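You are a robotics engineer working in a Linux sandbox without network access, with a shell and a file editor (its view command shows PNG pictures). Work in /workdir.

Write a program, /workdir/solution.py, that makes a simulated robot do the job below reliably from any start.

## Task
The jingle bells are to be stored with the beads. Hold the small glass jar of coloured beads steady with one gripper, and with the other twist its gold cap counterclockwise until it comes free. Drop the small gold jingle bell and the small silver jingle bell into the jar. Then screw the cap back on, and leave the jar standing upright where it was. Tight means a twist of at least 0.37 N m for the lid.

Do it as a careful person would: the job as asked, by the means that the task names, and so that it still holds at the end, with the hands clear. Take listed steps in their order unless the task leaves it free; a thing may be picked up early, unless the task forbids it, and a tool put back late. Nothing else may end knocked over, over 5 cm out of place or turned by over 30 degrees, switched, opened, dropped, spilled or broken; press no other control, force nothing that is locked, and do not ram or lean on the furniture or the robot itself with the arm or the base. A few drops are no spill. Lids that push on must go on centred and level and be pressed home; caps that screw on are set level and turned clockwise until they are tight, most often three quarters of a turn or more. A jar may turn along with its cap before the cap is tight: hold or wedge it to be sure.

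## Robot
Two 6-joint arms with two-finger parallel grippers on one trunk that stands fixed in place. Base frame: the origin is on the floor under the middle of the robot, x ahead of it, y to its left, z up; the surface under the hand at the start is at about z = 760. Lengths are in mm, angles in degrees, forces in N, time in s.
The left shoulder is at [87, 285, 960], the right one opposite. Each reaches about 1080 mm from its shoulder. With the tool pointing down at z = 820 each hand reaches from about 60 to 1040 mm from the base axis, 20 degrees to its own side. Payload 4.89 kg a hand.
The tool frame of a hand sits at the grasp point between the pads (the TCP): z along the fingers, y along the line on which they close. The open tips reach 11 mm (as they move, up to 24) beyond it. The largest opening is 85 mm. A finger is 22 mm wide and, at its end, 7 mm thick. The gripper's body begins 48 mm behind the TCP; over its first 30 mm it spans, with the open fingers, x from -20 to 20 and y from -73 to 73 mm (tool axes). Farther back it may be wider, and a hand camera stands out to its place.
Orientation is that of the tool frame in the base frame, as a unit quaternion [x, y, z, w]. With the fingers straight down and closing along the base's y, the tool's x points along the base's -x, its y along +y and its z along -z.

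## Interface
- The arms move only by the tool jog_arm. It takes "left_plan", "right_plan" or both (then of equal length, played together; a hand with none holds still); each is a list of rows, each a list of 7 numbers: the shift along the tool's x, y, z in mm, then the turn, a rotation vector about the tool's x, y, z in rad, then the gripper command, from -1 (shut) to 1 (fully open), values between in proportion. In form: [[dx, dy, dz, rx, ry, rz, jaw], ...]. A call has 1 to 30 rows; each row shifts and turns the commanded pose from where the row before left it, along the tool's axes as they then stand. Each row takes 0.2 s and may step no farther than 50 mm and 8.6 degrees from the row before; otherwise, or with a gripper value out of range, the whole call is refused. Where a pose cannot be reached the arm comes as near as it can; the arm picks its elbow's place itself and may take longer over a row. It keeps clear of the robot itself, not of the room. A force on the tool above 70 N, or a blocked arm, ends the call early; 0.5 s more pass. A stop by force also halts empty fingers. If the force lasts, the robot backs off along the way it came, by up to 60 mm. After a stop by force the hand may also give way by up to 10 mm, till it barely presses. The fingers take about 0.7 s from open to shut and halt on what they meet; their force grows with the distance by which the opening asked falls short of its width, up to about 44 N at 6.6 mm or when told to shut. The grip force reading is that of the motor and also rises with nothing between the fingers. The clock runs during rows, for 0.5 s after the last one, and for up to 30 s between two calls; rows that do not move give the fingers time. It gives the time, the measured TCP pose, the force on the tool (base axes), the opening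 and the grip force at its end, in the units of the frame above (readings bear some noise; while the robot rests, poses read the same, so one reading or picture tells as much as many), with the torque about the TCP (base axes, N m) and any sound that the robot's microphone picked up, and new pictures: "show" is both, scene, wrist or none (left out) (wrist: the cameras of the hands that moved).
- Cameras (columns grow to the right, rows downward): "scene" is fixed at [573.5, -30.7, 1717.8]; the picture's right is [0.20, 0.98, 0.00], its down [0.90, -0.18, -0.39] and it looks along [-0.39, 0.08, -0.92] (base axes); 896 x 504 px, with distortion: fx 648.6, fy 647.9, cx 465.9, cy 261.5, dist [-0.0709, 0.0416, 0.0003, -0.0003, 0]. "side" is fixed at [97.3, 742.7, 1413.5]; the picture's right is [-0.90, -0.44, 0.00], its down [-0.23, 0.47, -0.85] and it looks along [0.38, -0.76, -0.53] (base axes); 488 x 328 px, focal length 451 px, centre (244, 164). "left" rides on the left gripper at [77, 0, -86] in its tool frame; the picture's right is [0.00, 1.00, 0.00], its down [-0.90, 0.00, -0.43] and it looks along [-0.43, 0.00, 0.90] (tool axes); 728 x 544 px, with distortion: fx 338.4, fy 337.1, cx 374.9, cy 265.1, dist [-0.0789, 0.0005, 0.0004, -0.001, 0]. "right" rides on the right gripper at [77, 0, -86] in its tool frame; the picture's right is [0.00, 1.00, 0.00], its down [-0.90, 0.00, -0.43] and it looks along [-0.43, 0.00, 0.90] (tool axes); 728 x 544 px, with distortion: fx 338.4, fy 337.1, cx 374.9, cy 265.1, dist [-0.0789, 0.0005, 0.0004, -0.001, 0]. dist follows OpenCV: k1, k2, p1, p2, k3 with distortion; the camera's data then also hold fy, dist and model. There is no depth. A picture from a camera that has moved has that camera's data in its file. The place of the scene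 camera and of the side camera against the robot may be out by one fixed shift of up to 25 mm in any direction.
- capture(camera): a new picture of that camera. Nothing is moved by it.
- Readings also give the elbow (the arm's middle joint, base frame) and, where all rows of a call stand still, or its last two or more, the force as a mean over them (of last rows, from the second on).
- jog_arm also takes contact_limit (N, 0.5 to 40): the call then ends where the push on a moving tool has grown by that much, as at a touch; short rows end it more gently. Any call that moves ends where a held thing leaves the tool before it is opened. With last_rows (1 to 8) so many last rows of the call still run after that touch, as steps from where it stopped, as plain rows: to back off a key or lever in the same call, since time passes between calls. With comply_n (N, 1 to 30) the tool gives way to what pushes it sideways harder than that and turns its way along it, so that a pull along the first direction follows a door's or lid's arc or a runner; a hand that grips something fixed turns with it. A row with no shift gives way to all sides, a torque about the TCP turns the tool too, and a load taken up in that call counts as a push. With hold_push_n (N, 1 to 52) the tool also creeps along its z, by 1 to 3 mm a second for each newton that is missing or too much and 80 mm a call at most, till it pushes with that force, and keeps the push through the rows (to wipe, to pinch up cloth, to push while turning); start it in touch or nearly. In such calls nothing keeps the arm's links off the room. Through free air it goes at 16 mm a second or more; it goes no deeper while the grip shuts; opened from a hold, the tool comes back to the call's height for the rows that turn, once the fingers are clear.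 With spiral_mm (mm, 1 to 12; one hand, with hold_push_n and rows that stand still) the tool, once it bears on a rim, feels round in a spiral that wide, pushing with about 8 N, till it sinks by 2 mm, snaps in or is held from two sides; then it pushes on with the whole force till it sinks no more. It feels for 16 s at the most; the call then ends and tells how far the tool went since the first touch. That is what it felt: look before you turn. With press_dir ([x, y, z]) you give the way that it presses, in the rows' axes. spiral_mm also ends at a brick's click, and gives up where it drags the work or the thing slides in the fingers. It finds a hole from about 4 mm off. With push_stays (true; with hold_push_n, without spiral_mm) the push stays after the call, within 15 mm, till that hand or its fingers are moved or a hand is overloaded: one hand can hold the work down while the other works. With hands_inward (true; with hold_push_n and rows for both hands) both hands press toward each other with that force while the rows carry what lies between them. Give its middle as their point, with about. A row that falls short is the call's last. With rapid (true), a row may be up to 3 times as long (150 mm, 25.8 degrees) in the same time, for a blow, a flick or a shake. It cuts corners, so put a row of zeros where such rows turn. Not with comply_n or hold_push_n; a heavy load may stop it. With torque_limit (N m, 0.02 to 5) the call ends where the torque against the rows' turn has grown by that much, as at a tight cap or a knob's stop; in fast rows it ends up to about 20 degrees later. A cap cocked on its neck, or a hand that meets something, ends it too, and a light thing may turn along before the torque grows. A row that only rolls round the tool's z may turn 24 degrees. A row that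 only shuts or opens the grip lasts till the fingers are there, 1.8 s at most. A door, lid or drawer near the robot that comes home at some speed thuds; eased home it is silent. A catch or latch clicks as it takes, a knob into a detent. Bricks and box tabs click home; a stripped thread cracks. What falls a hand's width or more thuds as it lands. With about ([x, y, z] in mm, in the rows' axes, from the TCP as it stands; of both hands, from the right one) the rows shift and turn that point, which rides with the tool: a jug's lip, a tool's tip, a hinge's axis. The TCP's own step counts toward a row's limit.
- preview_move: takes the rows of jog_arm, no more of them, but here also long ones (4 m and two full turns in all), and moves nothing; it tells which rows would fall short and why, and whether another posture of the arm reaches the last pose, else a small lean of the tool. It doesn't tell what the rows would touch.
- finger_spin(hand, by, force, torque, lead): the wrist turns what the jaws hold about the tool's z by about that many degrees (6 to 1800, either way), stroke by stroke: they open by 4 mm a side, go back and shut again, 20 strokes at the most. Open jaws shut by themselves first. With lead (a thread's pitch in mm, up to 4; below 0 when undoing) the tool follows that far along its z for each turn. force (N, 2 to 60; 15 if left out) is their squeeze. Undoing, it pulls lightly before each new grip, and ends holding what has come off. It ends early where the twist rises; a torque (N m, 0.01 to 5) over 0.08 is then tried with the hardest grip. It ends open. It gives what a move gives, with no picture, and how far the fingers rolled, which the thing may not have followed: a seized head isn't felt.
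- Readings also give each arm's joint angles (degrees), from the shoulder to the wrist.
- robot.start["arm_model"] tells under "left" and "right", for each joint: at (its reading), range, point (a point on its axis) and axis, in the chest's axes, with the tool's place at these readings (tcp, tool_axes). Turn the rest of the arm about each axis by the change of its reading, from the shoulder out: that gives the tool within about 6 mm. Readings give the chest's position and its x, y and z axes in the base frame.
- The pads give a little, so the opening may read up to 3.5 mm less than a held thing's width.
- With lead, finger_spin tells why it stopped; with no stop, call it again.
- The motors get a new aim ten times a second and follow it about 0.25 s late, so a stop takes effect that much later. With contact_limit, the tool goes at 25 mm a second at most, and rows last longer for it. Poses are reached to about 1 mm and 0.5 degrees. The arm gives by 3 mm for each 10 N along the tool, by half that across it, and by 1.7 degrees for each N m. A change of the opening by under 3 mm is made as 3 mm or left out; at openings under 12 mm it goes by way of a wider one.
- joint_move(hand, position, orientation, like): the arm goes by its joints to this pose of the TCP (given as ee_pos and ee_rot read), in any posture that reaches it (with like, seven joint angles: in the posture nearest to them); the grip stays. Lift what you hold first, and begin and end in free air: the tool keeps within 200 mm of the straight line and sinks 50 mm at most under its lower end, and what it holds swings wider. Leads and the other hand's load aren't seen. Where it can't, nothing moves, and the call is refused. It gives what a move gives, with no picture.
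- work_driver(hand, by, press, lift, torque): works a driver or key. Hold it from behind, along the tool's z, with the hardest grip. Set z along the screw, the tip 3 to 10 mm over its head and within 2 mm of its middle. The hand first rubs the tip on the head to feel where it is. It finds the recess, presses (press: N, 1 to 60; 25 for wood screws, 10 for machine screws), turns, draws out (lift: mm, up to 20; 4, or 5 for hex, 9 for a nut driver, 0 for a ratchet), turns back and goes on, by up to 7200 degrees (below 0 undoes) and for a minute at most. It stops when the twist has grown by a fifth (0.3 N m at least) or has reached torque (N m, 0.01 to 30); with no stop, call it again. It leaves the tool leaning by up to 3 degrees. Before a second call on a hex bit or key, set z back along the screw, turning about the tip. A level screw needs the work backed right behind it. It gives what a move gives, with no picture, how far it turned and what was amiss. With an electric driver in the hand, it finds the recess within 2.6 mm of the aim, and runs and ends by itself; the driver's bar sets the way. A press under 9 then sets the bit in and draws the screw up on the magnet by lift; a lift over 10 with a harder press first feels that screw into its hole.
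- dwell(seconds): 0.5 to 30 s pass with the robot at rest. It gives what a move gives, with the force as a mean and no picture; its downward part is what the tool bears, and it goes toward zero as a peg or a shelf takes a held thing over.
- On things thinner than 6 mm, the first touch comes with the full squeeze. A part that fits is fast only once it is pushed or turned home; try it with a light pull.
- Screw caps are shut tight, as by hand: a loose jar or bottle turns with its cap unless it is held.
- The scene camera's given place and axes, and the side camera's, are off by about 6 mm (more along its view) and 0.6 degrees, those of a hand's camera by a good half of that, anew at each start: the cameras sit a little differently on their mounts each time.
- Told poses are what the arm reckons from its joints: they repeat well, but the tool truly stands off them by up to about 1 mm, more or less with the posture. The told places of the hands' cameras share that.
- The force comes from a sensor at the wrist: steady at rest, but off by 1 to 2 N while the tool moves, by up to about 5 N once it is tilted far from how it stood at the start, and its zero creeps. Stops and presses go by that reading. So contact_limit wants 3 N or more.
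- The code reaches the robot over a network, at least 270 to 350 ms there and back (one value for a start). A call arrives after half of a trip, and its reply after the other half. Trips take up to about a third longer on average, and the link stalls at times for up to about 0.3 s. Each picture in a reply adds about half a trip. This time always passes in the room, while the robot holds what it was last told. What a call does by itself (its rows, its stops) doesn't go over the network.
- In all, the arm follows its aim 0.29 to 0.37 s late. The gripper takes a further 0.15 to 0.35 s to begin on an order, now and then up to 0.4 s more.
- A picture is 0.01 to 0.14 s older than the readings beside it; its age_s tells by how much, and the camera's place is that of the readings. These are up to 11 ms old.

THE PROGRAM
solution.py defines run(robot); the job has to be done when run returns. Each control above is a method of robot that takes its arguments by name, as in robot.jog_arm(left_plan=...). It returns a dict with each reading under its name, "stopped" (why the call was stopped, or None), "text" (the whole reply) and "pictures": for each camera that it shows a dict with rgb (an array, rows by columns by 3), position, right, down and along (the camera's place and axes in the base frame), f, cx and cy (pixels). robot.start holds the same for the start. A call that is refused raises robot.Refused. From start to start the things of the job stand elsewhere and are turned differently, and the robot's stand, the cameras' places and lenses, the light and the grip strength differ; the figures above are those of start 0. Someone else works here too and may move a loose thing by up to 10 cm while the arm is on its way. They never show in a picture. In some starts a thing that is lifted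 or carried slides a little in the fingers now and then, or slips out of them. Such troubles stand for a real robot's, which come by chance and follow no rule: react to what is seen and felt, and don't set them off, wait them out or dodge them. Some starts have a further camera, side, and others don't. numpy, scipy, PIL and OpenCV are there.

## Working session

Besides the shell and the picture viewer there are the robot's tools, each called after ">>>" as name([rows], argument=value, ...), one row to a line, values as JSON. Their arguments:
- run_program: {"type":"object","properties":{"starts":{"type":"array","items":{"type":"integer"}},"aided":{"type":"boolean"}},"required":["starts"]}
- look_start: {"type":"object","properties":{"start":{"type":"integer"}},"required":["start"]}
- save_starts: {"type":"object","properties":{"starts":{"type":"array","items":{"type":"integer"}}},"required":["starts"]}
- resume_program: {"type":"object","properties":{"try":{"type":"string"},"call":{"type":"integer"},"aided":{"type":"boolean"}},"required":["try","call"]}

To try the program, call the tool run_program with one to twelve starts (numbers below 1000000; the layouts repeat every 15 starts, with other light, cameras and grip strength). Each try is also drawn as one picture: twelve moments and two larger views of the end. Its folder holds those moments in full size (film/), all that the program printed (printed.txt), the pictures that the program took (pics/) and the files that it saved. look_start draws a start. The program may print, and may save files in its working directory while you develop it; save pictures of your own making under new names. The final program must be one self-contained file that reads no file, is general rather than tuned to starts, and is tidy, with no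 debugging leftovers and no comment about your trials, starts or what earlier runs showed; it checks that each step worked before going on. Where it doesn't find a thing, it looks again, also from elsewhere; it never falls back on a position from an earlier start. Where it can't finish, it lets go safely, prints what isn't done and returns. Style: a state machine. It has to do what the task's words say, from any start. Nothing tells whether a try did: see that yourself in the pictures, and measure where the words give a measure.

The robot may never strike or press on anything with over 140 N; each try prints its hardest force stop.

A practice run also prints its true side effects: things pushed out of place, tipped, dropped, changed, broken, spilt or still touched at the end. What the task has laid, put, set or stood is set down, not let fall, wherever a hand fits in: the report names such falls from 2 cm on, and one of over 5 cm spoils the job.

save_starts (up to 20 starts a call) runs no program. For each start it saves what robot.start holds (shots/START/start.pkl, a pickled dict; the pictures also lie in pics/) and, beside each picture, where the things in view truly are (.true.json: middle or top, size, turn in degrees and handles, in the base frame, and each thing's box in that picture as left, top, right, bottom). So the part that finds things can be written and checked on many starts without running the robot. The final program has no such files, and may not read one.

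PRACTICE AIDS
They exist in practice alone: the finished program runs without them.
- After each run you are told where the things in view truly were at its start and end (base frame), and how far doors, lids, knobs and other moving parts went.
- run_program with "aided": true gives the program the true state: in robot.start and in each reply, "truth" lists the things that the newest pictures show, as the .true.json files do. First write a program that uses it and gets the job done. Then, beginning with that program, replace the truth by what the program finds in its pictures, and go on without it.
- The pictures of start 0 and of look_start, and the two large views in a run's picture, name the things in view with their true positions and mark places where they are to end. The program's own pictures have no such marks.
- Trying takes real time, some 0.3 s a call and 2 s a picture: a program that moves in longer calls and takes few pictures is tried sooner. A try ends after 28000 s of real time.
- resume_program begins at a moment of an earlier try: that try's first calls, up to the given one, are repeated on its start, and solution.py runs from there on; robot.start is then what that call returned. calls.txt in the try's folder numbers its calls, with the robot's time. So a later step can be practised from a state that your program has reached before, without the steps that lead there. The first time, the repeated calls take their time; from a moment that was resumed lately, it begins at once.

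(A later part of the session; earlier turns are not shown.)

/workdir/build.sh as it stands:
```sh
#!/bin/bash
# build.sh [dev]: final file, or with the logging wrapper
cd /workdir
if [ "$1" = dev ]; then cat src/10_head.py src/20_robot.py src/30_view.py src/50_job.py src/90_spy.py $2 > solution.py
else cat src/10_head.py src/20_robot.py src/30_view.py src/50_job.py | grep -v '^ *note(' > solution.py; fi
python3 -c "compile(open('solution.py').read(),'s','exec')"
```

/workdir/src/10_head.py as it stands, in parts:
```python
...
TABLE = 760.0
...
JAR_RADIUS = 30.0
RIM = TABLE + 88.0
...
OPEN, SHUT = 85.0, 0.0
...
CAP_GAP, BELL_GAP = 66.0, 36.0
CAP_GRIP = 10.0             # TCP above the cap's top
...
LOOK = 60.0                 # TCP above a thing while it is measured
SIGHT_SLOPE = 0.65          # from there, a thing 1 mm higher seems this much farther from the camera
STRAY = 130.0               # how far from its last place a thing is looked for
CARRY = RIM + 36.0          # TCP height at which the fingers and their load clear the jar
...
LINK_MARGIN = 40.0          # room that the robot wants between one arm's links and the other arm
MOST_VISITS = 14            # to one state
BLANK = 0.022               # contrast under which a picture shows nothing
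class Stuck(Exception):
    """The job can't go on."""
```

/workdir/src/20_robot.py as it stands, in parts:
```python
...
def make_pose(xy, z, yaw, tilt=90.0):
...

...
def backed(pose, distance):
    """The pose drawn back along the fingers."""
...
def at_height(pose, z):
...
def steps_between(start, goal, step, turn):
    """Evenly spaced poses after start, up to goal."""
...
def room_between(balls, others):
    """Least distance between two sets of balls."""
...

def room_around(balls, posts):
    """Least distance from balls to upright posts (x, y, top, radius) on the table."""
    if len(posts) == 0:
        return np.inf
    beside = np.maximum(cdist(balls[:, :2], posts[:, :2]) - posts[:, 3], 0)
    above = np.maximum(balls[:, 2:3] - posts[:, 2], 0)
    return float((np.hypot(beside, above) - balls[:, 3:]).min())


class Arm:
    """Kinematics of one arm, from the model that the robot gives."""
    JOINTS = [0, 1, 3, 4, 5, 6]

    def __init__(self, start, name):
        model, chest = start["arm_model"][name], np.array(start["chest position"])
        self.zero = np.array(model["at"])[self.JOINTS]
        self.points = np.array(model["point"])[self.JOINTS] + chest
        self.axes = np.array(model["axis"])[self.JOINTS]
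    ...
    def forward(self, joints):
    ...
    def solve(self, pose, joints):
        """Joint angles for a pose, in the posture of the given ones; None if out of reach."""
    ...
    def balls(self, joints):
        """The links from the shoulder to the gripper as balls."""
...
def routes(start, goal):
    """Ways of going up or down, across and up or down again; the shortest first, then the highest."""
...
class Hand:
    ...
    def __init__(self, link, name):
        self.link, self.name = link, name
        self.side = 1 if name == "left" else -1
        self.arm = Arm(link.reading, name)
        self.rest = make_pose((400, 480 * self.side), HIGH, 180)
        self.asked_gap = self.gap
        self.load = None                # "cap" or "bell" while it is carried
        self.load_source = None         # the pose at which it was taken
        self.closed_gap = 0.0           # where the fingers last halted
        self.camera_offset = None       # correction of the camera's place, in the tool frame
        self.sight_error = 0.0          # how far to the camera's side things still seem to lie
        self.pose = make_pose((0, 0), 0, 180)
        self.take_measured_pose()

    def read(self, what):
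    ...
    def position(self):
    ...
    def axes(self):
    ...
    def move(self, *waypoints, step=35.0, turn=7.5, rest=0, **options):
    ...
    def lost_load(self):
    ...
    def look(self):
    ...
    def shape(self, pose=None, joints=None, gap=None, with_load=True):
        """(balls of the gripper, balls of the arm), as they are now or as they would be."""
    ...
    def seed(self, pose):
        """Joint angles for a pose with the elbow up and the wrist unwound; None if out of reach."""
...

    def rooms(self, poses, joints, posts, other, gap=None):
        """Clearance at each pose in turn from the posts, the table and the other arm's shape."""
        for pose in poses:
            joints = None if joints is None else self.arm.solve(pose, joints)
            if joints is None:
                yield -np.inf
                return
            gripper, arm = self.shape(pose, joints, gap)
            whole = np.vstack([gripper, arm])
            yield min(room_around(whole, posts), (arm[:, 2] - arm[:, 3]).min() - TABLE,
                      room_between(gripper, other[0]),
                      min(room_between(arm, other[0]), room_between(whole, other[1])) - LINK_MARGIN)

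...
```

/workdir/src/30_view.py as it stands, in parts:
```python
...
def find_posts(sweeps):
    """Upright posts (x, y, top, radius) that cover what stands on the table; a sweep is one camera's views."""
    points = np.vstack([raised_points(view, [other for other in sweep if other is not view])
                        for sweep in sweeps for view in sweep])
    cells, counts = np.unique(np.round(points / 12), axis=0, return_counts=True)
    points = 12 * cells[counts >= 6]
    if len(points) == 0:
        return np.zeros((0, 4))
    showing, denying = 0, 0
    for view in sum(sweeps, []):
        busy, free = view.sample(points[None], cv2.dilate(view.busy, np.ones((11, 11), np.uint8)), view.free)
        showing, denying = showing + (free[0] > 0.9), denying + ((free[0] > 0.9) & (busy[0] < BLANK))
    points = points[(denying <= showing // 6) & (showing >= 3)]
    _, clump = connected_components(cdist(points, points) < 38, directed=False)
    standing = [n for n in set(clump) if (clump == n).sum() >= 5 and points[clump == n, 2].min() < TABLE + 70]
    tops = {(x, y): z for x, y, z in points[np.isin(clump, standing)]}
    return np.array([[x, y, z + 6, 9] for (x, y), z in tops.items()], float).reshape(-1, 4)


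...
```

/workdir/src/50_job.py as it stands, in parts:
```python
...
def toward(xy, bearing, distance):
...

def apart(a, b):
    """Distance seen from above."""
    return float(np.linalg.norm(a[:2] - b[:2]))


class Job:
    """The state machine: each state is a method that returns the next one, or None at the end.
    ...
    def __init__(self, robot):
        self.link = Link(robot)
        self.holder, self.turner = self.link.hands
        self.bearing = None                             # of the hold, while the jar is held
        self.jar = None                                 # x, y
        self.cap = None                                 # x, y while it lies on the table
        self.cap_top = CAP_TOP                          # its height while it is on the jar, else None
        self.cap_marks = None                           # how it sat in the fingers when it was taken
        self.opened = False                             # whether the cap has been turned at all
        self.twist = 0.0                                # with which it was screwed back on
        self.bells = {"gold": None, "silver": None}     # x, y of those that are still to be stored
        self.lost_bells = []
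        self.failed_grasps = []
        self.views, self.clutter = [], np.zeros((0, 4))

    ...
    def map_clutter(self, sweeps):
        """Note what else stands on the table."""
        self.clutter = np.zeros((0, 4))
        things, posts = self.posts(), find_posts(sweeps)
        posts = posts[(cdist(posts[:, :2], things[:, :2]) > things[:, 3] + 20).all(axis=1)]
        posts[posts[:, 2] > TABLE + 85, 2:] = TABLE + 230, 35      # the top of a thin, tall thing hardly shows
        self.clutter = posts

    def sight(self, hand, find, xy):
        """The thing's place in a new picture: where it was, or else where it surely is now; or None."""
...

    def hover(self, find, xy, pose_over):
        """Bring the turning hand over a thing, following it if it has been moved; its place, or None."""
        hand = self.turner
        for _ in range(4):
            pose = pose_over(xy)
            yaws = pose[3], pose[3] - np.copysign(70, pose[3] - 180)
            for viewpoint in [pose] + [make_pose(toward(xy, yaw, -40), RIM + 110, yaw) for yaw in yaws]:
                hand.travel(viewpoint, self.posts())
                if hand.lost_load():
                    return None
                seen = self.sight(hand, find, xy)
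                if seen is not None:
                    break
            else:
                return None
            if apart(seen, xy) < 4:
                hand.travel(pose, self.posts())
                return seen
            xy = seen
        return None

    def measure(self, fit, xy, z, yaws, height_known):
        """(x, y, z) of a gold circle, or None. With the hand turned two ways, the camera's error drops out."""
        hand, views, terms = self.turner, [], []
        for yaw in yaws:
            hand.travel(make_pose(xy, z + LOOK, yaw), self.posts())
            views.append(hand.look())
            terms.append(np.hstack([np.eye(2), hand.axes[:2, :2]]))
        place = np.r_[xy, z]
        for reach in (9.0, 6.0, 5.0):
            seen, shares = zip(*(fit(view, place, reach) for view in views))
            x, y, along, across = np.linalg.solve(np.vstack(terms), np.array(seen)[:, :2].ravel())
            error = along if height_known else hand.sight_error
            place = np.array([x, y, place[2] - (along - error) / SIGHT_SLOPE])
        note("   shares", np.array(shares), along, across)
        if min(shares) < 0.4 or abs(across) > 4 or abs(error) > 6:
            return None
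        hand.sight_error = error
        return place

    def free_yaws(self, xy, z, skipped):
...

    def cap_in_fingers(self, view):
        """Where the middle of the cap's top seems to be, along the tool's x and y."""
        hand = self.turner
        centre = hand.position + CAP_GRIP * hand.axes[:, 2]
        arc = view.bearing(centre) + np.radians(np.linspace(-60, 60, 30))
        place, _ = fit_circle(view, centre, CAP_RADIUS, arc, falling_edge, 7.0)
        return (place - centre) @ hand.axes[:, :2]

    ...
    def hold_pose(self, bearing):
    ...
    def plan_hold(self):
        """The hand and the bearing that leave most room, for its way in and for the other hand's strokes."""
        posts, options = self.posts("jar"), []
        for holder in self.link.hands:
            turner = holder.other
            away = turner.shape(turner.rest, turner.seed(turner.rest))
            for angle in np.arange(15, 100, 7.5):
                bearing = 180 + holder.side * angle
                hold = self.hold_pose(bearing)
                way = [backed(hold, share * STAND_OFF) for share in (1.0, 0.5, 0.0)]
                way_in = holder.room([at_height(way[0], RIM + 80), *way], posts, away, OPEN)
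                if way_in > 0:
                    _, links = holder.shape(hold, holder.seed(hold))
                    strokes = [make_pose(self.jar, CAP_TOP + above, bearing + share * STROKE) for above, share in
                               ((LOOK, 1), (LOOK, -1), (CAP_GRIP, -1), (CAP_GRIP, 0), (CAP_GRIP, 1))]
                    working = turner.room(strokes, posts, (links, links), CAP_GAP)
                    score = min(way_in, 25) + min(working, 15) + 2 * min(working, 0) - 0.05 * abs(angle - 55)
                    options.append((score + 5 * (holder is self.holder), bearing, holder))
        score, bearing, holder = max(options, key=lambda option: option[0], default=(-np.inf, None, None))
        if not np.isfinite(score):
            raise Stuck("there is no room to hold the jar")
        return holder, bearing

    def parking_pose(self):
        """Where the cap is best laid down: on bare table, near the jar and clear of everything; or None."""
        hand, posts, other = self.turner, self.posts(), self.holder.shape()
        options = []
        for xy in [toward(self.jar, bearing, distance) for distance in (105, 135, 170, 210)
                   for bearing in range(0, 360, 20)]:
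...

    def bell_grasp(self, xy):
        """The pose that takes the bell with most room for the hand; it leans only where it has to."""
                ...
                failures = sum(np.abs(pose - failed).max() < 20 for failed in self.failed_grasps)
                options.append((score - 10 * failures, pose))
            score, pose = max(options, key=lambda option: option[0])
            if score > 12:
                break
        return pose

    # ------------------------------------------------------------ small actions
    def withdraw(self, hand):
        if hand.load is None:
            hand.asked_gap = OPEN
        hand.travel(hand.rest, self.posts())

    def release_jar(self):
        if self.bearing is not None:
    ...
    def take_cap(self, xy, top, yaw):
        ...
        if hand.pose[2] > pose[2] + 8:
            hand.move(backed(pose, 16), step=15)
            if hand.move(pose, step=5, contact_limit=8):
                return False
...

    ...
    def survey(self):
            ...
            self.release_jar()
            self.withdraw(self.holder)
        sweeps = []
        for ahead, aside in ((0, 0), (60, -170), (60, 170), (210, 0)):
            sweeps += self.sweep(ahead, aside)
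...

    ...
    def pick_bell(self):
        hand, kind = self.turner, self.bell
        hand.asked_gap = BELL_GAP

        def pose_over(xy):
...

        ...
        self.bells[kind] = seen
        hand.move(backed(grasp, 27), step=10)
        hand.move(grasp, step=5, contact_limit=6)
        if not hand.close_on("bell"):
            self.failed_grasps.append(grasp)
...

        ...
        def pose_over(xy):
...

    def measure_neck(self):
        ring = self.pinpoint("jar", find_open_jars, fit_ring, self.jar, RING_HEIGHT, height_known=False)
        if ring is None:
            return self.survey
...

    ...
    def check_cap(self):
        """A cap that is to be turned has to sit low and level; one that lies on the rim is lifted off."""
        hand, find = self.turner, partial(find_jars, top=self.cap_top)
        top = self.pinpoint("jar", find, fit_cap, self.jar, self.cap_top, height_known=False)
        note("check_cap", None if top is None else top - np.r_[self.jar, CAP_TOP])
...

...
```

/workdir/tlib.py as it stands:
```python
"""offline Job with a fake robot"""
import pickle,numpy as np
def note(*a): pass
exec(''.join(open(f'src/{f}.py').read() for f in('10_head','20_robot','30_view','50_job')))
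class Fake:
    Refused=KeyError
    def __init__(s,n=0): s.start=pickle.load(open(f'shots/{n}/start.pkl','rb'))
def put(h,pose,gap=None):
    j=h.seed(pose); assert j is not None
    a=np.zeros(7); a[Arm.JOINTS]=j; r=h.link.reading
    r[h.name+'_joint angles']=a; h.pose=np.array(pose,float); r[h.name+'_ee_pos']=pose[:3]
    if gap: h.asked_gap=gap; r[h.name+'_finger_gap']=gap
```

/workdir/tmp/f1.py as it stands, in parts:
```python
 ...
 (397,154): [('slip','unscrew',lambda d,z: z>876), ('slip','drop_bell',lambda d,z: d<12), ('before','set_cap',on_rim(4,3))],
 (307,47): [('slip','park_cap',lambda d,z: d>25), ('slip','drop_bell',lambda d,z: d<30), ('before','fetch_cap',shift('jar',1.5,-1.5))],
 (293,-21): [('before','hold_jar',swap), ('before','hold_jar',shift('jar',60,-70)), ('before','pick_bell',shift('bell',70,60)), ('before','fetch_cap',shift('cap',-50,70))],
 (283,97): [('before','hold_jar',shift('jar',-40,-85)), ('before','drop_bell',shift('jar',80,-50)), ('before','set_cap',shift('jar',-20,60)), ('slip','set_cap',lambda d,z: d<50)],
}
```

View /workdir/tmp/a.png

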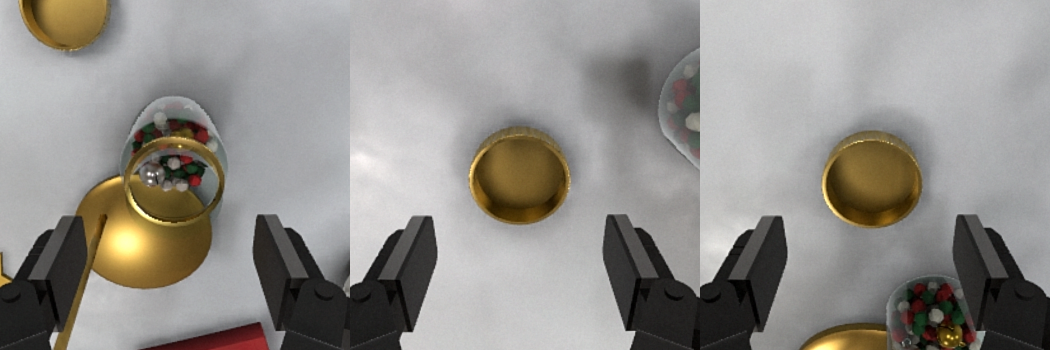

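```bash
cd /workdir; python3 - <<'E'
def rep(a,b):
    global s
    assert s.count(a)==1,(s.count(a),a); s=s.replace(a,b)
p='/workdir/src/20_robot.py'; s=open(p).read()
rep(s[s.index('def room_around(balls'):s.index('class Arm:')],'''def room_around(balls, posts):
    """Least distance from the balls to each upright post (x, y, top, radius) on the table."""
    beside = np.maximum(cdist(balls[:, :2], posts[:, :2]) - posts[:, 3], 0)
    above = np.maximum(balls[:, 2:3] - posts[:, 2], 0)
    return (np.hypot(beside, above) - balls[:, 3:]).min(axis=0)


''')
s=s[:s.index('    def rooms(self')]+'''    def shape_at_rest(self):
        return self.shape(self.rest, self.seed(self.rest))

    def rooms(self, poses, joints, posts, other, gap=None):
        """At each pose in turn, the clearances from each post, from the table and from the other arm's shape."""
        for pose in poses:
            joints = None if joints is None else self.arm.solve(pose, joints)
            if joints is None:
                yield np.full(len(posts) + 3, -np.inf)
                return
            gripper, arm = self.shape(pose, joints, gap)
            whole = np.vstack([gripper, arm])
            links = min(room_between(arm, other[0]), room_between(whole, other[1]))
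            yield np.r_[room_around(whole, posts), (arm[:, 2] - arm[:, 3]).min() - TABLE,
                        room_between(gripper, other[0]), links - LINK_MARGIN]

    def room(self, poses, posts, other, gap=None):
        """Least clearance over poses that would be taken one after the other."""
        return min(rooms.min() for rooms in self.rooms(poses, self.seed(poses[0]), posts, other, gap))

    def plan(self, goal, posts, wanted):
        """The shortest route that keeps the wanted room, except near its ends; else the roomiest free one."""
        other = self.other.shape()
        ends = [(pose, next(self.rooms([pose], joints, posts, other)))
                for pose, joints in ((self.pose, self.joints), (goal, self.seed(goal)))]
        best, most = None, -np.inf
        for route in routes(self.pose, goal) if np.isfinite(ends[1][1]).all() else []:
            poses = sum((steps_between(a, b, 25, 12) for a, b in zip([self.pose] + route, route)), [])
            spare = np.inf
            for pose, rooms in zip(poses, self.rooms(poses, self.joints, posts, other)):
                needs = np.minimum(*(near + 0.3 * np.linalg.norm((pose - end)[:3]) - 3 for end, near in ends))
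                hits = (rooms < np.minimum(needs, 0) - 3).any() or not np.isfinite(rooms).all()
                spare = -np.inf if hits else min(spare, (rooms - np.minimum(needs, wanted)).min())
                if spare <= most:
                    break
            if spare > most:
                best, most = route, spare
            if most >= 0:
                break
        if best is None:
            raise Stuck(f"the {self.name} hand has no free way to {goal[:3].round()}")
        return best

    def travel(self, goal, posts):
        """Go to a pose through free air. Ends early only if the load is lost."""
        for wanted in (20, 45, 70):
            if np.allclose(goal, self.pose):
                return
            route = self.plan(goal, posts, wanted)
            waypoints = [b for a, b in zip([self.pose] + route, route) if not np.allclose(a, b)]
            stop = self.move(*waypoints, step=15.0 if self.load else 35.0)
            if not stop or self.lost_load():
                return
        raise Stuck(f"the {self.name} hand's way is blocked: {stop}")
'''
rep("self.sight_error = 0.0          # how far to the camera's side things still seem to lie","self.sight_error = 0.0          # how far to the camera's side things still seem to lie, per mm below it")
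open(p,'w').write(s)

p='/workdir/src/10_head.py'; s=open(p).read()
rep("SIGHT_SLOPE = 0.65          # from there, a thing 1 mm higher seems this much farther from the camera\n","SIGHT_BASE = 95.0           # level distance from the camera to the edge that is measured\n")
open(p,'w').write(s)

p='/workdir/src/50_job.py'; s=open(p).read()
rep('''def apart(a, b):''','''def over(xy, z, yaw):
    """The pose from which a gold circle at the height z is looked at."""
    return make_pose(xy, max(z + LOOK, CARRY), yaw)


def apart(a, b):''')
rep(s[s.index('    def hover(self'):s.index('    def cap_in_fingers(self')],'''    def hover(self, find, xy, pose_over):
        """Bring the turning hand over a thing, following it if it has been moved; its place, or None."""
        hand = self.turner
        for _ in range(4):
            pose = pose_over(xy)
            others = [make_pose(toward(xy, pose[3] + turn, -40), RIM + 110, pose[3] + turn) for turn in (0, -70, 70)]
            free = [other for other in others if hand.room([other], self.posts(), self.holder.shape()) > 0]
            for viewpoint in [pose] + free:
                hand.travel(viewpoint, self.posts())
                if hand.lost_load():
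                    return None
                seen = self.sight(hand, find, xy)
                if seen is not None:
                    break
            else:
                return None
            if apart(seen, xy) < 4:
                hand.travel(pose, self.posts())
                return seen
            xy = seen
        return None

    def measure(self, fit, xy, z, yaws, height_known):
        """(x, y, z) of a gold circle, or None. With the hand turned two ways, the camera's error drops out."""
        hand, views, terms = self.turner, [], []
        for yaw in yaws:
            hand.travel(over(xy, z, yaw), self.posts())
            views.append(hand.look())
            terms.append(np.hstack([np.eye(2), hand.axes[:2, :2]]))
        place = np.r_[xy, z]
        for reach in (9.0, 6.0, 5.0):
            seen, shares = zip(*(fit(view, place, reach) for view in views))
            x, y, along, across = np.linalg.solve(np.vstack(terms), np.array(seen)[:, :2].ravel())
            depth = views[0].position[2] - place[2]
            error = along if height_known else hand.sight_error * depth
            place = np.array([x, y, place[2] - (along - error) * depth / SIGHT_BASE])
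        note("   shares", np.array(shares), along, across)
        if min(shares) < 0.4 or abs(across) > 4 or abs(error) > 6:
            return None
        hand.sight_error = error / depth
        return place

    def free_yaws(self, xy, z, name):
        """Two yaws, a quarter turn apart, from which a circle is looked at; the last has room to grip it."""
        hand, posts, other = self.turner, self.posts(name), self.holder.shape()
        looking, gripping = {}, {}
        for yaw in range(45, 316, 15):
            hidden = name == "cap" and apart(toward(xy, yaw, 40), self.jar) < JAR_RADIUS + 15
            looking[yaw] = min(hand.room([over(xy, z, yaw)], posts, other, CAP_GAP), 20) - 15 * hidden
            gripping[yaw] = min(hand.room([make_pose(xy, z + CAP_GRIP, yaw)], posts, other, CAP_GAP), 20)

        def merit(pair):
            rooms = np.array([looking[pair[0]], looking[pair[1]], gripping[pair[1]]])
            turns = abs(pair[0] - hand.pose[3]) + abs(pair[1] - 180) + abs(pair[0] - 180) / 2
            return rooms.sum() + 3 * np.minimum(rooms, 0).sum() - 0.03 * turns

        first, last = max(((a, b) for a in looking for b in looking if abs(a - b) == 90), key=merit)
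        if min(looking[first], looking[last], gripping[last]) < -OVERLAP:
            raise Stuck(f"there is no room to get at the {name}")
        return first, last

    def pinpoint(self, name, find, fit, xy, z, height_known):
        """Follow a gold circle with the open turning hand and measure it; (x, y, z), or None."""
        self.turner.asked_gap = CAP_GAP
        seen = self.hover(find, xy, lambda place: over(place, z, self.free_yaws(place, z, name)[0]))
        return None if seen is None else self.measure(fit, seen, z, self.free_yaws(seen, z, name), height_known)

''')
rep('''            away = turner.shape(turner.rest, turner.seed(turner.rest))
''','''            away = turner.shape_at_rest()
''')
rep('''    def parking_pose(self):''','''    def choose_turner(self, xy):
        """Change hands if the other one gets at a place better, and take the idle one out of the way."""
        def room(hand):
            poses = [make_pose(xy, z, 180) for z in (CARRY, TABLE + 20)]
            return min(hand.room(poses, NO_POSTS, hand.other.shape_at_rest()), 10)

        if room(self.holder) > room(self.turner):
            self.holder, self.turner = self.turner, self.holder
        self.withdraw(self.holder)

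    def parking_pose(self):''')
rep("self.views, self.clutter = [], np.zeros((0, 4))","self.views, self.clutter = [], NO_POSTS")
rep("        self.clutter = np.zeros((0, 4))\n","        self.clutter = NO_POSTS\n")
rep('''                options.append((score - 10 * failures, pose))
            score, pose = max(options, key=lambda option: option[0])
            if score > 12:
                break
        return pose
''','''                options.append((score - 10 * failures, room, pose))
            score, room, pose = max(options, key=lambda option: option[0])
            if score > 12:
                break
        if room < -OVERLAP:
            raise Stuck(f"there is no room to get at the {self.bell} bell")
        return pose
''')
rep('''        hand, kind = self.turner, self.bell
        hand.asked_gap = BELL_GAP
''','''        self.choose_turner(self.bells[self.bell])
        hand, kind = self.turner, self.bell
        hand.asked_gap = BELL_GAP
''')
rep('''    def measure_neck(self):
''','''    def measure_neck(self):
        self.choose_turner(self.cap)
''')
rep('''        hand, find = self.turner, partial(find_jars, top=self.cap_top)
''','''        self.withdraw(self.holder)
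        hand, find = self.turner, partial(find_jars, top=self.cap_top)
''')
rep('''            hand.move(backed(pose, 16), step=15)
            if hand.move(pose, step=5, contact_limit=8):''','''            if hand.move(at_height(pose, hand.pose[2]), pose, step=5, contact_limit=8):''')
rep('''        hand.move(backed(grasp, 27), step=10)
        hand.move(grasp, step=5, contact_limit=6)
''','''        hand.move(backed(grasp, 35), grasp, step=5, contact_limit=6)
''')
rep('''        if hand.load is None:
            hand.asked_gap = OPEN
        hand.travel(hand.rest, self.posts())
''','''        if hand.load is None:
            hand.asked_gap = OPEN
        if apart(hand.pose, hand.rest) > 10:
            hand.travel(hand.rest, self.posts())
''')
open(p,'w').write(s)
p='/workdir/src/10_head.py'; s=open(p).read()
rep("MOST_VISITS = 14 ","OVERLAP = 18.0              # by which the padded shapes of hand and clutter may meet at a grasp\nNO_POSTS = np.zeros((0, 4))\nMOST_VISITS = 14 ")
open(p,'w').write(s)
p='/workdir/src/30_view.py'; s=open(p).read()
rep("        return np.zeros((0, 4))","        return NO_POSTS")
open(p,'w').write(s)
E
python3 - <<'E'
from tlib import *
import time
j=Job(Fake()); L,R=j.link.hands
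put(L,L.rest); put(R,make_pose((350,60),CARRY,180),66)
j.jar=np.array([318.,50]); j.cap=np.array([316.,-7]); j.cap_top=None; j.bells={}
t=time.time(); print(j.free_yaws(j.cap,773.8,'cap'), time.time()-t)
for b in range(0,360,45):
    j.cap=toward(j.jar,b,57); y=j.free_yaws(j.cap,773.8,'cap'); print(b,y,round(R.room([make_pose(j.cap,783.8,y[1])],j.posts('cap'),L.shape(),66),1))
j.cap=None
for b in range(0,360,45):
    j.bells={'gold':toward(j.jar,b,38.5)}; p=j.bell_grasp(j.bells['gold']); print(b,p.round(),round(R.room([p],j.posts('gold'),L.shape(),36),1))
    R.asked_gap=36; R.link.reading['right_finger_gap']=36
    r=R.plan(backed(p,41.5),j.posts(),20)
E
```

```text
(180, 270) 0.04668068885803223
0 (90, 180) 6.1
45 (150, 60) 4.3
90 (180, 90) 6.1
135 (225, 135) 6.1
180 (90, 180) 6.1
225 (135, 225) 6.1
270 (180, 270) 6.1
315 (225, 315) 6.1
0 [361.  50. 788. 180.  75.] 3.9
45 [349.  81. 788. 225.  75.] 3.9
90 [318.  93. 788.  90. 105.] 3.9
135 [287.  81. 788. 135. 105.] 3.9
180 [275.  50. 788. 180. 105.] 3.9
225 [287.  19. 788. 225. 105.] 3.9
270 [318.   7. 788.  90.  75.] 3.9
315 [349.  19. 788. 135.  75.] 3.9
```

```bash
cd /workdir; sed -i "s/lambda d,z: d>25/lambda d,z: d>95/; s/('slip','set_cap',lambda d,z: d<50)/('slip','set_cap',lambda d,z: d<8)/" tmp/f1.py; sed -i "s/^ (293,-21).*/ (228,-148): [('before','hold_jar',swap), ('before','hold_jar',shift('jar',60,-70)), ('before','pick_bell',shift('bell',70,60)), ('before','fetch_cap',shift('cap',-50,70))],/" tmp/f1.py; ./build.sh dev "src/95_inject.py tmp/f1.py"
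```

```text
(no output)
```

>>> run_program(starts=[0,1,2,6,12], aided=true)

```text
start 0: the program ran to its end; ended at 487 s after 214 calls; force stops 0; side effects: none; picture: runs/013_start0/film.png
truly, at the start (base frame, mm): bead jar middle [354.0, 61.0, 804.0], turned 30.0 degrees; jingle bell middle [337.0, 204.0, 770.0], turned 94.0 degrees; jingle bell middle [407.0, -121.0, 770.0], turned -121.0 degrees; ornament stand middle [572.0, -180.0, 864.0], turned 90.0 degrees; bead bowl middle [468.0, 0.0, 783.0], turned 90.0 degrees; pipe cleaner middle [603.0, 278.0, 763.0]; pipe cleaner middle [632.0, 277.0, 763.0]; gift box lid middle [720.0, -180.0, 769.0], turned 93.0 degrees; lid middle [354.0, 61.0, 844.0], turned 29.0 degrees; star ornament middle [536.0, -345.0, 762.0], turned 110.0 degrees; rubber stamp middle [720.0, -330.0, 799.0], turned 158.0 degrees; coiling dowel middle [685.0, 230.0, 765.0], turned 94.0 degrees
truly, at the end (base frame, mm): bead jar middle [357.0, 59.0, 804.0], turned 29.0 degrees; jingle bell middle [364.0, 53.0, 790.0], turned -145.0 degrees; jingle bell middle [350.0, 75.0, 794.0], turned -167.0 degrees; sponge middle [550.0, -450.0, 776.0]; star ornament middle [536.0, -345.0, 762.0], turned 110.0 degrees; pipe cleaner middle [603.0, 278.0, 763.0]; pipe cleaner middle [632.0, 277.0, 763.0]
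The cap slipped out of the fingers; looking for it.
The bell slipped out of the fingers; looking for it.
Both bells are in the jar, and its cap is on with 0.60 N m.
OPEN park_cap recover_load survey pick_bell drop_bell recover_load survey BELL BELL CAP CLOSE

start 1: the program ran to its end; ended at 683 s after 293 calls; force stops 0; side effects: none; picture: runs/013_start1/film.png
truly, at the start (base frame, mm): bead jar middle [397.0, 154.0, 804.0], turned -45.0 degrees; jingle bell middle [369.0, -10.0, 770.0], turned -97.0 degrees; jingle bell middle [340.0, 54.0, 770.0], turned -64.0 degrees; lid middle [397.0, 154.0, 844.0], turned -45.0 degrees; pipe cleaner middle [603.0, 228.0, 763.0]; pipe cleaner middle [632.0, 227.0, 763.0]; yarn ball middle [629.0, 629.0, 806.0], turned 110.0 degrees; ornament stand middle [572.0, -230.0, 864.0], turned 90.0 degrees; bead bowl middle [667.0, -50.0, 783.0], turned 90.0 degrees; coiling dowel middle [685.0, 180.0, 765.0], turned 94.0 degrees; yarn end middle [687.0, 602.0, 776.0]
truly, at the end (base frame, mm): bead jar middle [400.0, 154.0, 804.0], turned -18.0 degrees; jingle bell middle [406.0, 169.0, 796.0], turned -25.0 degrees; jingle bell middle [408.0, 145.0, 794.0], turned -48.0 degrees; sponge middle [550.0, -500.0, 776.0]; star ornament middle [536.0, -395.0, 762.0], turned 110.0 degrees; yarn ball middle [629.0, 629.0, 806.0], turned 110.0 degrees; lid middle [400.0, 154.0, 844.0], turned 25.0 degrees; ornament stand middle [572.0, -230.0, 864.0], turned 90.0 degrees; yarn end middle [687.0, 602.0, 776.0]; rubber stamp middle [720.0, -380.0, 799.0], turned 158.0 degrees
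The cap slipped out of the fingers; looking for it.
The bell slipped out of the fingers; looking for it.
Not done: the gold bell got out of sight and may not be in the jar.
OPEN recover_load survey check_cap hold_jar aim_at_cap unscrew park_cap pick_bell drop_bell recover_load survey BELL measure_neck fetch_cap check_cap survey CAP CLOSE

start 2: the program ran to its end; ended at 491 s after 232 calls; force stops 0; side effects: none; picture: runs/013_start2/film.png
truly, at the start (base frame, mm): bead jar middle [307.0, 48.0, 804.0], turned -154.0 degrees; jingle bell middle [367.0, -218.0, 770.0], turned -112.0 degrees; jingle bell middle [323.0, -33.0, 770.0], turned 11.0 degrees; rubber stamp middle [770.0, -330.0, 799.0], turned 158.0 degrees; sponge middle [600.0, -450.0, 776.0]; star ornament middle [586.0, -345.0, 762.0], turned 110.0 degrees; pipe cleaner middle [653.0, 278.0, 763.0]; pipe cleaner middle [682.0, 277.0, 763.0]; ink pad middle [770.0, -450.0, 768.0], turned 90.0 degrees; coiling dowel middle [735.0, 230.0, 765.0], turned 94.0 degrees; bead bowl middle [694.0, 0.0, 783.0], turned 90.0 degrees; wooden base middle [820.0, 190.0, 765.0], turned 90.0 degrees; ornament stand middle [622.0, -180.0, 864.0], turned 90.0 degrees; gift box lid middle [770.0, -180.0, 769.0], turned 93.0 degrees; mini pom-pom middle [827.0, 44.0, 771.0], turned 152.0 degrees; mini pom-pom middle [816.0, 30.0, 771.0], turned 126.0 degrees
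truly, at the end (base frame, mm): bead jar middle [305.0, 49.0, 804.0], turned -155.0 degrees; jingle bell middle [299.0, 55.0, 791.0], turned 38.0 degrees; jingle bell middle [308.0, 36.0, 796.0], turned 53.0 degrees; sponge middle [600.0, -450.0, 776.0]; star ornament middle [586.0, -345.0, 762.0], turned 110.0 degrees; yarn ball middle [679.0, 679.0, 806.0], turned 110.0 degrees; pipe cleaner middle [653.0, 278.0, 763.0]
The cap slipped out of the fingers; looking for it.
The bell slipped out of the fingers; looking for it.
Both bells are in the jar, and its cap is on with 0.60 N m.
OPEN park_cap recover_load survey pick_bell drop_bell recover_load survey BELL BELL CAP CLOSE

start 6: the program ran to its end; ended at 2585 s after 1394 calls; force stops 0; side effects: none; picture: runs/013_start6/film.png
truly, at the start (base frame, mm): bead jar middle [283.0, 97.0, 804.0], turned -104.0 degrees; jingle bell middle [322.0, -87.0, 770.0], turned 0.0 degrees; jingle bell middle [441.0, -29.0, 770.0], turned 132.0 degrees; pipe cleaner middle [632.0, 377.0, 763.0]; pipe cleaner middle [603.0, 378.0, 763.0]; coiling dowel middle [685.0, 330.0, 765.0], turned 94.0 degrees; star ornament middle [536.0, -245.0, 762.0], turned 110.0 degrees; ornament stand middle [572.0, -80.0, 864.0], turned 90.0 degrees; wooden base middle [770.0, 290.0, 765.0], turned 90.0 degrees; sponge middle [550.0, -350.0, 776.0]; rubber stamp middle [720.0, -230.0, 799.0], turned 158.0 degrees; gift box lid middle [720.0, -80.0, 769.0], turned 93.0 degrees
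truly, at the end (base frame, mm): bead jar middle [285.0, 98.0, 804.0], turned -104.0 degrees; jingle bell middle [272.0, 98.0, 789.0], turned -130.0 degrees; jingle bell middle [300.0, 91.0, 795.0], turned -72.0 degrees; sponge middle [550.0, -350.0, 776.0]; pipe cleaner middle [603.0, 378.0, 763.0]; pipe cleaner middle [632.0, 377.0, 763.0]; star ornament middle [536.0, -245.0, 762.0], turned 110.0 degrees
The cap slipped out of the fingers; looking for it.
Stopped: measure_neck keeps failing.
Not done: the cap isn't screwed on tight.
survey hold_jar hold_jar aim_at_cap unscrew park_cap BELL BELL measure_neck fetch_cap set_cap recover_load survey measure_neck fetch_cap set_cap park_cap measure_neck fetch_cap set_cap park_cap measure_neck fetch_cap set_cap park_cap measure_neck fetch_cap set_cap park_cap measure_neck fetch_cap set_cap park_cap measure_neck fetch_cap set_cap park_cap measure_neck fetch_cap set_cap park_cap measure_neck fetch_cap set_cap park_cap measure_neck fetch_cap set_cap park_cap measure_neck fetch_cap set_cap park_cap measure_neck fetch_cap set_cap park_cap measure_neck fetch_cap set_cap park_cap measure_neck fetch_cap set_cap park_cap

start 12: the program ran to its end; ended at 274 s after 123 calls; force stops 0; side effects: none; picture: runs/013_start12/film.png
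truly, at the start (base frame, mm): bead jar middle [228.0, -148.0, 804.0], turned -69.0 degrees; jingle bell middle [251.0, 31.0, 770.0], turned 164.0 degrees; jingle bell middle [214.0, -3.0, 770.0], turned 93.0 degrees; sponge middle [550.0, -500.0, 776.0]; rubber stamp middle [720.0, -380.0, 799.0], turned 158.0 degrees; star ornament middle [536.0, -395.0, 762.0], turned 110.0 degrees; ink pad middle [720.0, -500.0, 768.0], turned 90.0 degrees; bead bowl middle [598.0, -50.0, 783.0], turned 90.0 degrees; ornament stand middle [572.0, -230.0, 864.0], turned 90.0 degrees; gift box lid middle [720.0, -230.0, 769.0], turned 93.0 degrees; lid middle [228.0, -148.0, 844.0], turned -69.0 degrees; ruled index card middle [890.0, -450.0, 761.0], turned 79.0 degrees; pipe cleaner middle [603.0, 228.0, 763.0]; gift box middle [840.0, -230.0, 795.0], turned 90.0 degrees
truly, at the end (base frame, mm): bead jar middle [227.0, -148.0, 804.0], turned -69.0 degrees; jingle bell middle [219.0, -154.0, 791.0], turned 58.0 degrees; jingle bell middle [241.0, -145.0, 797.0], turned 133.0 degrees; sponge middle [550.0, -500.0, 776.0]; star ornament middle [536.0, -395.0, 762.0], turned 110.0 degrees; ornament stand middle [572.0, -230.0, 864.0], turned 90.0 degrees; lid middle [227.0, -148.0, 847.0], turned -25.0 degrees; rubber stamp middle [720.0, -380.0, 799.0], turned 158.0 degrees
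Stopped: the right hand's way is blocked: fell short.
Not done: the cap isn't screwed on tight.
OPEN BELL BELL CAP hold_jar
```

```bash
cd /workdir; g(){ sed 's/\.0\b//g; s/ MOVED//; s/  -> //' | cut -c1-${1:-150}; }; echo START1; awk '/INJECT before set_cap/{p=1} p' runs/013_start1/log.txt | grep -E "^(==|INJECT|   MOVED (lid|bead)|  -> (take_stock|measure|sight)|   shares|check)" | head -16 | g; python3 - <<'E'
import json
last=None
for l in open('runs/013_start1/piclog.jsonl'):
    e=json.loads(l); t=e['things']['bead jar'][0]; k=[v for k,v in t.items() if 'turn' in k or 'yaw' in k]
    if last is None or abs(k[0]-last)>2: print(e['tag'],e['call'],k); last=k[0]
E
echo START6;  awk '/INJECT slip/{p=1} p' runs/013_start6/log.txt | head -6 | g; echo START12; grep -E "plan_hold|out of reach" runs/013_start12/log.txt | g 260; tail -12 runs/013_start12/log.txt | g 90
```

```text
START1
INJECT before set_cap
   lid 0 [297, 158, 779] -> [403, 158, 868] tilt 0
   lid 0 [403, 158, 868] -> [403, 158, 856] tilt 0
   lid 0 [403, 158, 856] -> [540, 225, 768] tilt 0
== check_cap
sight None
sight None
sight None
sight None
check_cap None
== survey
take_stock [] [396.97, 155.13] [538.01, 225.08] {}
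== measure_neck
sight [397.04, 155.04]
   shares [0.85, 0.93] 0.22 0.31
measure [396.9, 154.85, 832.75]
start 0 [-45.0]
park_cap 102 [-17.0]
START6
INJECT slip set_cap [264.13, 154.62, 917.01]
 #109 238s r n21 [264.3, 155.2, 906.7] yaw 150.5 F [0.7, 0.1, 0.4] T [-0.01, 0.1, 0.02] gap 64.7 
   lid 0 [335, 4, 780] -> [265, 163, 767] tilt 180
 #110 241s r n1 [264.4, 155.1, 906.7] yaw 150.5 F [0.4, 0.2, 0.6] T [-0.01, 0.08, 0.04] gap 0 
== recover_load
 #111 242s r n3 [264.2, 155.3, 931.8] yaw 150.5 F [0.5, 0.2, 0.6] T [-0.03, 0.09, 0.01] gap 0 
START12
plan_hold ['right', np.float64(120)]
plan_hold ['right', np.float64(97.5)]
 #120 266s r n21 [300.2, -323.7, 1010.1] yaw 97.7 F [1.1, 1.2, 1.8] T [-0.32, 0.02, 0.19] gap 84.7 right hand out of reach, approached as far as the arm can: row 19 (row 19: the arm would meet the robot's body; short by 20 mm and 0 degrees)
 #121 268s r n5 [301.9, -324.1, 1002.4] yaw 97.1 F [1.3, 1.3, 1.7] T [-0.31, 0.03, 0.21] gap 84.7 right hand out of reach, approached as far as the arm can: row 3 (row 3: the arm would meet the robot's body; short by 19 mm and 0 degrees)
 #122 269s r n5 [302, -324.1, 1002.4] yaw 97.7 F [1, 1.6, 2] T [-0.36, 0.01, 0.19] gap 84.7 right hand out of reach, approached as far as the arm can: row 3 (row 3: the arm would meet the robot's body; short by 25 mm and 0 degrees)
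 #117 254s l n22 [227, -148.6, 913] yaw 90.3 F [-0.6, 0.2, 0.1] T [-0.01, -0.08, 0.03] gap
   shares [1, 1] 0.21 -0.32
measure [227.62, -147.89, 852.86]
check_cap [-0.11, 0.36, 2.86]
INJECT before hold_jar
== hold_jar
plan_hold ['right', np.float64(97.5)]
 #119 261s l n25 [398, 480.4, 1081.1] yaw 180 F [-0.2, 0.4, -0.1] T [-0.05, -0.04, 0.01] g
 #120 266s r n21 [300.2, -323.7, 1010.1] yaw 97.7 F [1.1, 1.2, 1.8] T [-0.32, 0.02, 0.19] 
 #121 268s r n5 [301.9, -324.1, 1002.4] yaw 97.1 F [1.3, 1.3, 1.7] T [-0.31, 0.03, 0.21] g
 #122 269s r n5 [302, -324.1, 1002.4] yaw 97.7 F [1, 1.6, 2] T [-0.36, 0.01, 0.19] gap 84.
 #123 274s r n19 [399.3, -480.1, 1080.3] yaw 180 F [0.2, 0.7, 0] T [-0.09, 0.03, 0.01] gap
```

```bash
cd /workdir; g(){ sed 's/\.0\b//g; s/ MOVED//; s/  -> //' | cut -c1-${1:-150}; }; grep -E "^ #(9[2-9]|100) " runs/013_start1/log.txt | g 110; python3 - <<'E'
from tlib import *
j=Job(Fake(12)); L,R=j.link.hands
print(R.arm.limits.tolist())
for p in [(300.2,-323.7,1010.1,97.7,30),(302,-324,1002,97.7,25),(241,-254,928,97.5,20),(281,-241,928,120,20),(281,-241,837,120,20)]:
    p=np.array(p,float); q=R.seed(p); print(p,q.round(),R.arm.forward(q)[2][2:].round().tolist())
for jar,b in (((257,137),195),((314,204),240),((354,61),247.5),((228,-148),217.5),((418,203),232.5)):
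    j.jar=np.array(jar,float); s=backed(j.hold_pose(b),110)
    for p in (at_height(s,928),s):
        q=L.seed(p); print(jar,q.round(),L.arm.forward(q)[2][2:].round().tolist())
E
```

```text
 #92 216s r n11 [396.7, 153.2, 862.6] yaw 187.5 F [-0.2, -0.3, 0.7] T [0.04, -0.03, 0.02] gap 65.9 
 #93 218s r n1 [396.7, 153.5, 862.8] yaw 187.5 F [-0.3, 0, 0.6] T [0.05, -0.02, 0.01] gap 50.4 
 #94 222s r n14 [398, 151, 863.7] yaw 274.1 F [1.4, -6.5, 1.1] T [-0.05, 0.06, -1.85] gap 50.4 
 #95 224s r n4 [397.4, 151.5, 866.4] yaw 277.7 F [1.6, -4.5, 0] T [-0.05, -0.04, -0.03] gap 50.4 
 #96 226s r n5 [397, 153, 884.4] yaw 277.5 F [-0.4, 0, 0.2] T [-0.01, -0.07, -0.01] gap 50.4 
 #97 230s r n12 [291.7, 152.9, 883.5] yaw 232.6 F [0, -0.4, 0.4] T [0.06, 0, 0.01] gap 50.4 
 #98 234s r n18 [292.1, 153.3, 795.5] yaw 232.6 F [-0.2, -0.2, 0.8] T [0.02, -0.04, 0.01] gap 50.4 
 #99 237s r n16 [292.4, 153.3, 783.6] yaw 232.6 F [0.1, -0.2, 1.3] T [0.02, 0.01, 0.01] gap 50.4 stopped in ro
 #100 239s r n1 [292.4, 153.3, 783.6] yaw 232.6 F [-0.1, 0.2, 0.5] T [-0.03, -0.02, 0.01] gap 65.9 
[[-162.0, 162.0], [-87.0, 104.0], [10.0, 156.0], [-58.0, 190.0], [22.0, 158.0], [-167.0, 167.0]]
[ 300.2 -323.7 1010.1   97.7   30. ] [-50. -23. 134.  55.  62.  18.] [[-41.0, -288.0, 1351.0], [194.0, -570.0, 1214.0], [292.0, -488.0, 1214.0], [317.0, -446.0, 1081.0]]
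[ 302.  -324.  1002.    97.7   25. ] [-51. -19. 134.  54.  62.  14.] [[-20.0, -311.0, 1363.0], [203.0, -584.0, 1192.0], [301.0, -504.0, 1192.0], [319.0, -452.0, 1062.0]]
[ 241.  -254.   928.    97.5   20. ] [-53. -24. 153.  62.  63.  11.] [[-36.0, -279.0, 1349.0], [146.0, -524.0, 1103.0], [248.0, -449.0, 1103.0], [258.0, -386.0, 977.0]]
[ 281. -241.  928.  120.   20.] [-27.  -1. 137.  70.  59.  13.] [[59.0, -412.0, 1385.0], [302.0, -534.0, 1103.0], [359.0, -420.0, 1103.0], [348.0, -357.0, 977.0]]
[ 281. -241.  837.  120.   20.] [-27.  15. 141.  90.  59.  13.] [[161.0, -463.0, 1370.0], [302.0, -534.0, 1011.0], [359.0, -420.0, 1011.0], [348.0, -357.0, 886.0]]
(257, 137) [  7.  27. 100.  58.  70.   8.] [[248.0, 391.0, 1340.0], [559.0, 354.0, 1104.0], [544.0, 228.0, 1104.0], [489.0, 199.0, 977.0]]
(257, 137) [  7.  35. 104.  70.  70.   8.] [[302.0, 384.0, 1308.0], [559.0, 354.0, 1013.0], [544.0, 228.0, 1013.0], [489.0, 199.0, 886.0]]
(314, 204) [-28.  12. 123.  67.  60.  12.] [[139.0, 454.0, 1376.0], [386.0, 587.0, 1103.0], [447.0, 475.0, 1103.0], [434.0, 413.0, 977.0]]
(314, 204) [-28.  23. 126.  83.  60.  12.] [[212.0, 493.0, 1350.0], [387.0, 587.0, 1012.0], [447.0, 475.0, 1012.0], [434.0, 412.0, 886.0]]
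(354, 61) [-12.  11. 126.  79.  39.  27.] [[138.0, 429.0, 1378.0], [403.0, 484.0, 1095.0], [429.0, 359.0, 1095.0], [446.0, 283.0, 977.0]]
(354, 61) [-12.  23. 129.  95.  39.  27.] [[225.0, 447.0, 1351.0], [403.0, 484.0, 1004.0], [429.0, 359.0, 1004.0], [446.0, 283.0, 886.0]]
(228, -148) [ 26.  26. 104.  80.  32.  35.] [[225.0, 330.0, 1341.0], [493.0, 198.0, 1088.0], [436.0, 84.0, 1088.0], [419.0, -2.0, 977.0]]
(228, -148) [ 26.  35. 107.  92.  32.  35.] [[277.0, 304.0, 1307.0], [493.0, 198.0, 997.0], [436.0, 84.0, 997.0], [419.0, -2.0, 886.0]]
(418, 203) [-19.  27. 100.  61.  59.  13.] [[246.0, 476.0, 1338.0], [543.0, 576.0, 1102.0], [584.0, 456.0, 1103.0], [564.0, 394.0, 977.0]]
(418, 203) [-19.  36. 103.  72.  58.  13.] [[297.0, 493.0, 1305.0], [543.0, 576.0, 1011.0], [584.0, 456.0, 1011.0], [565.0, 394.0, 886.0]]
```

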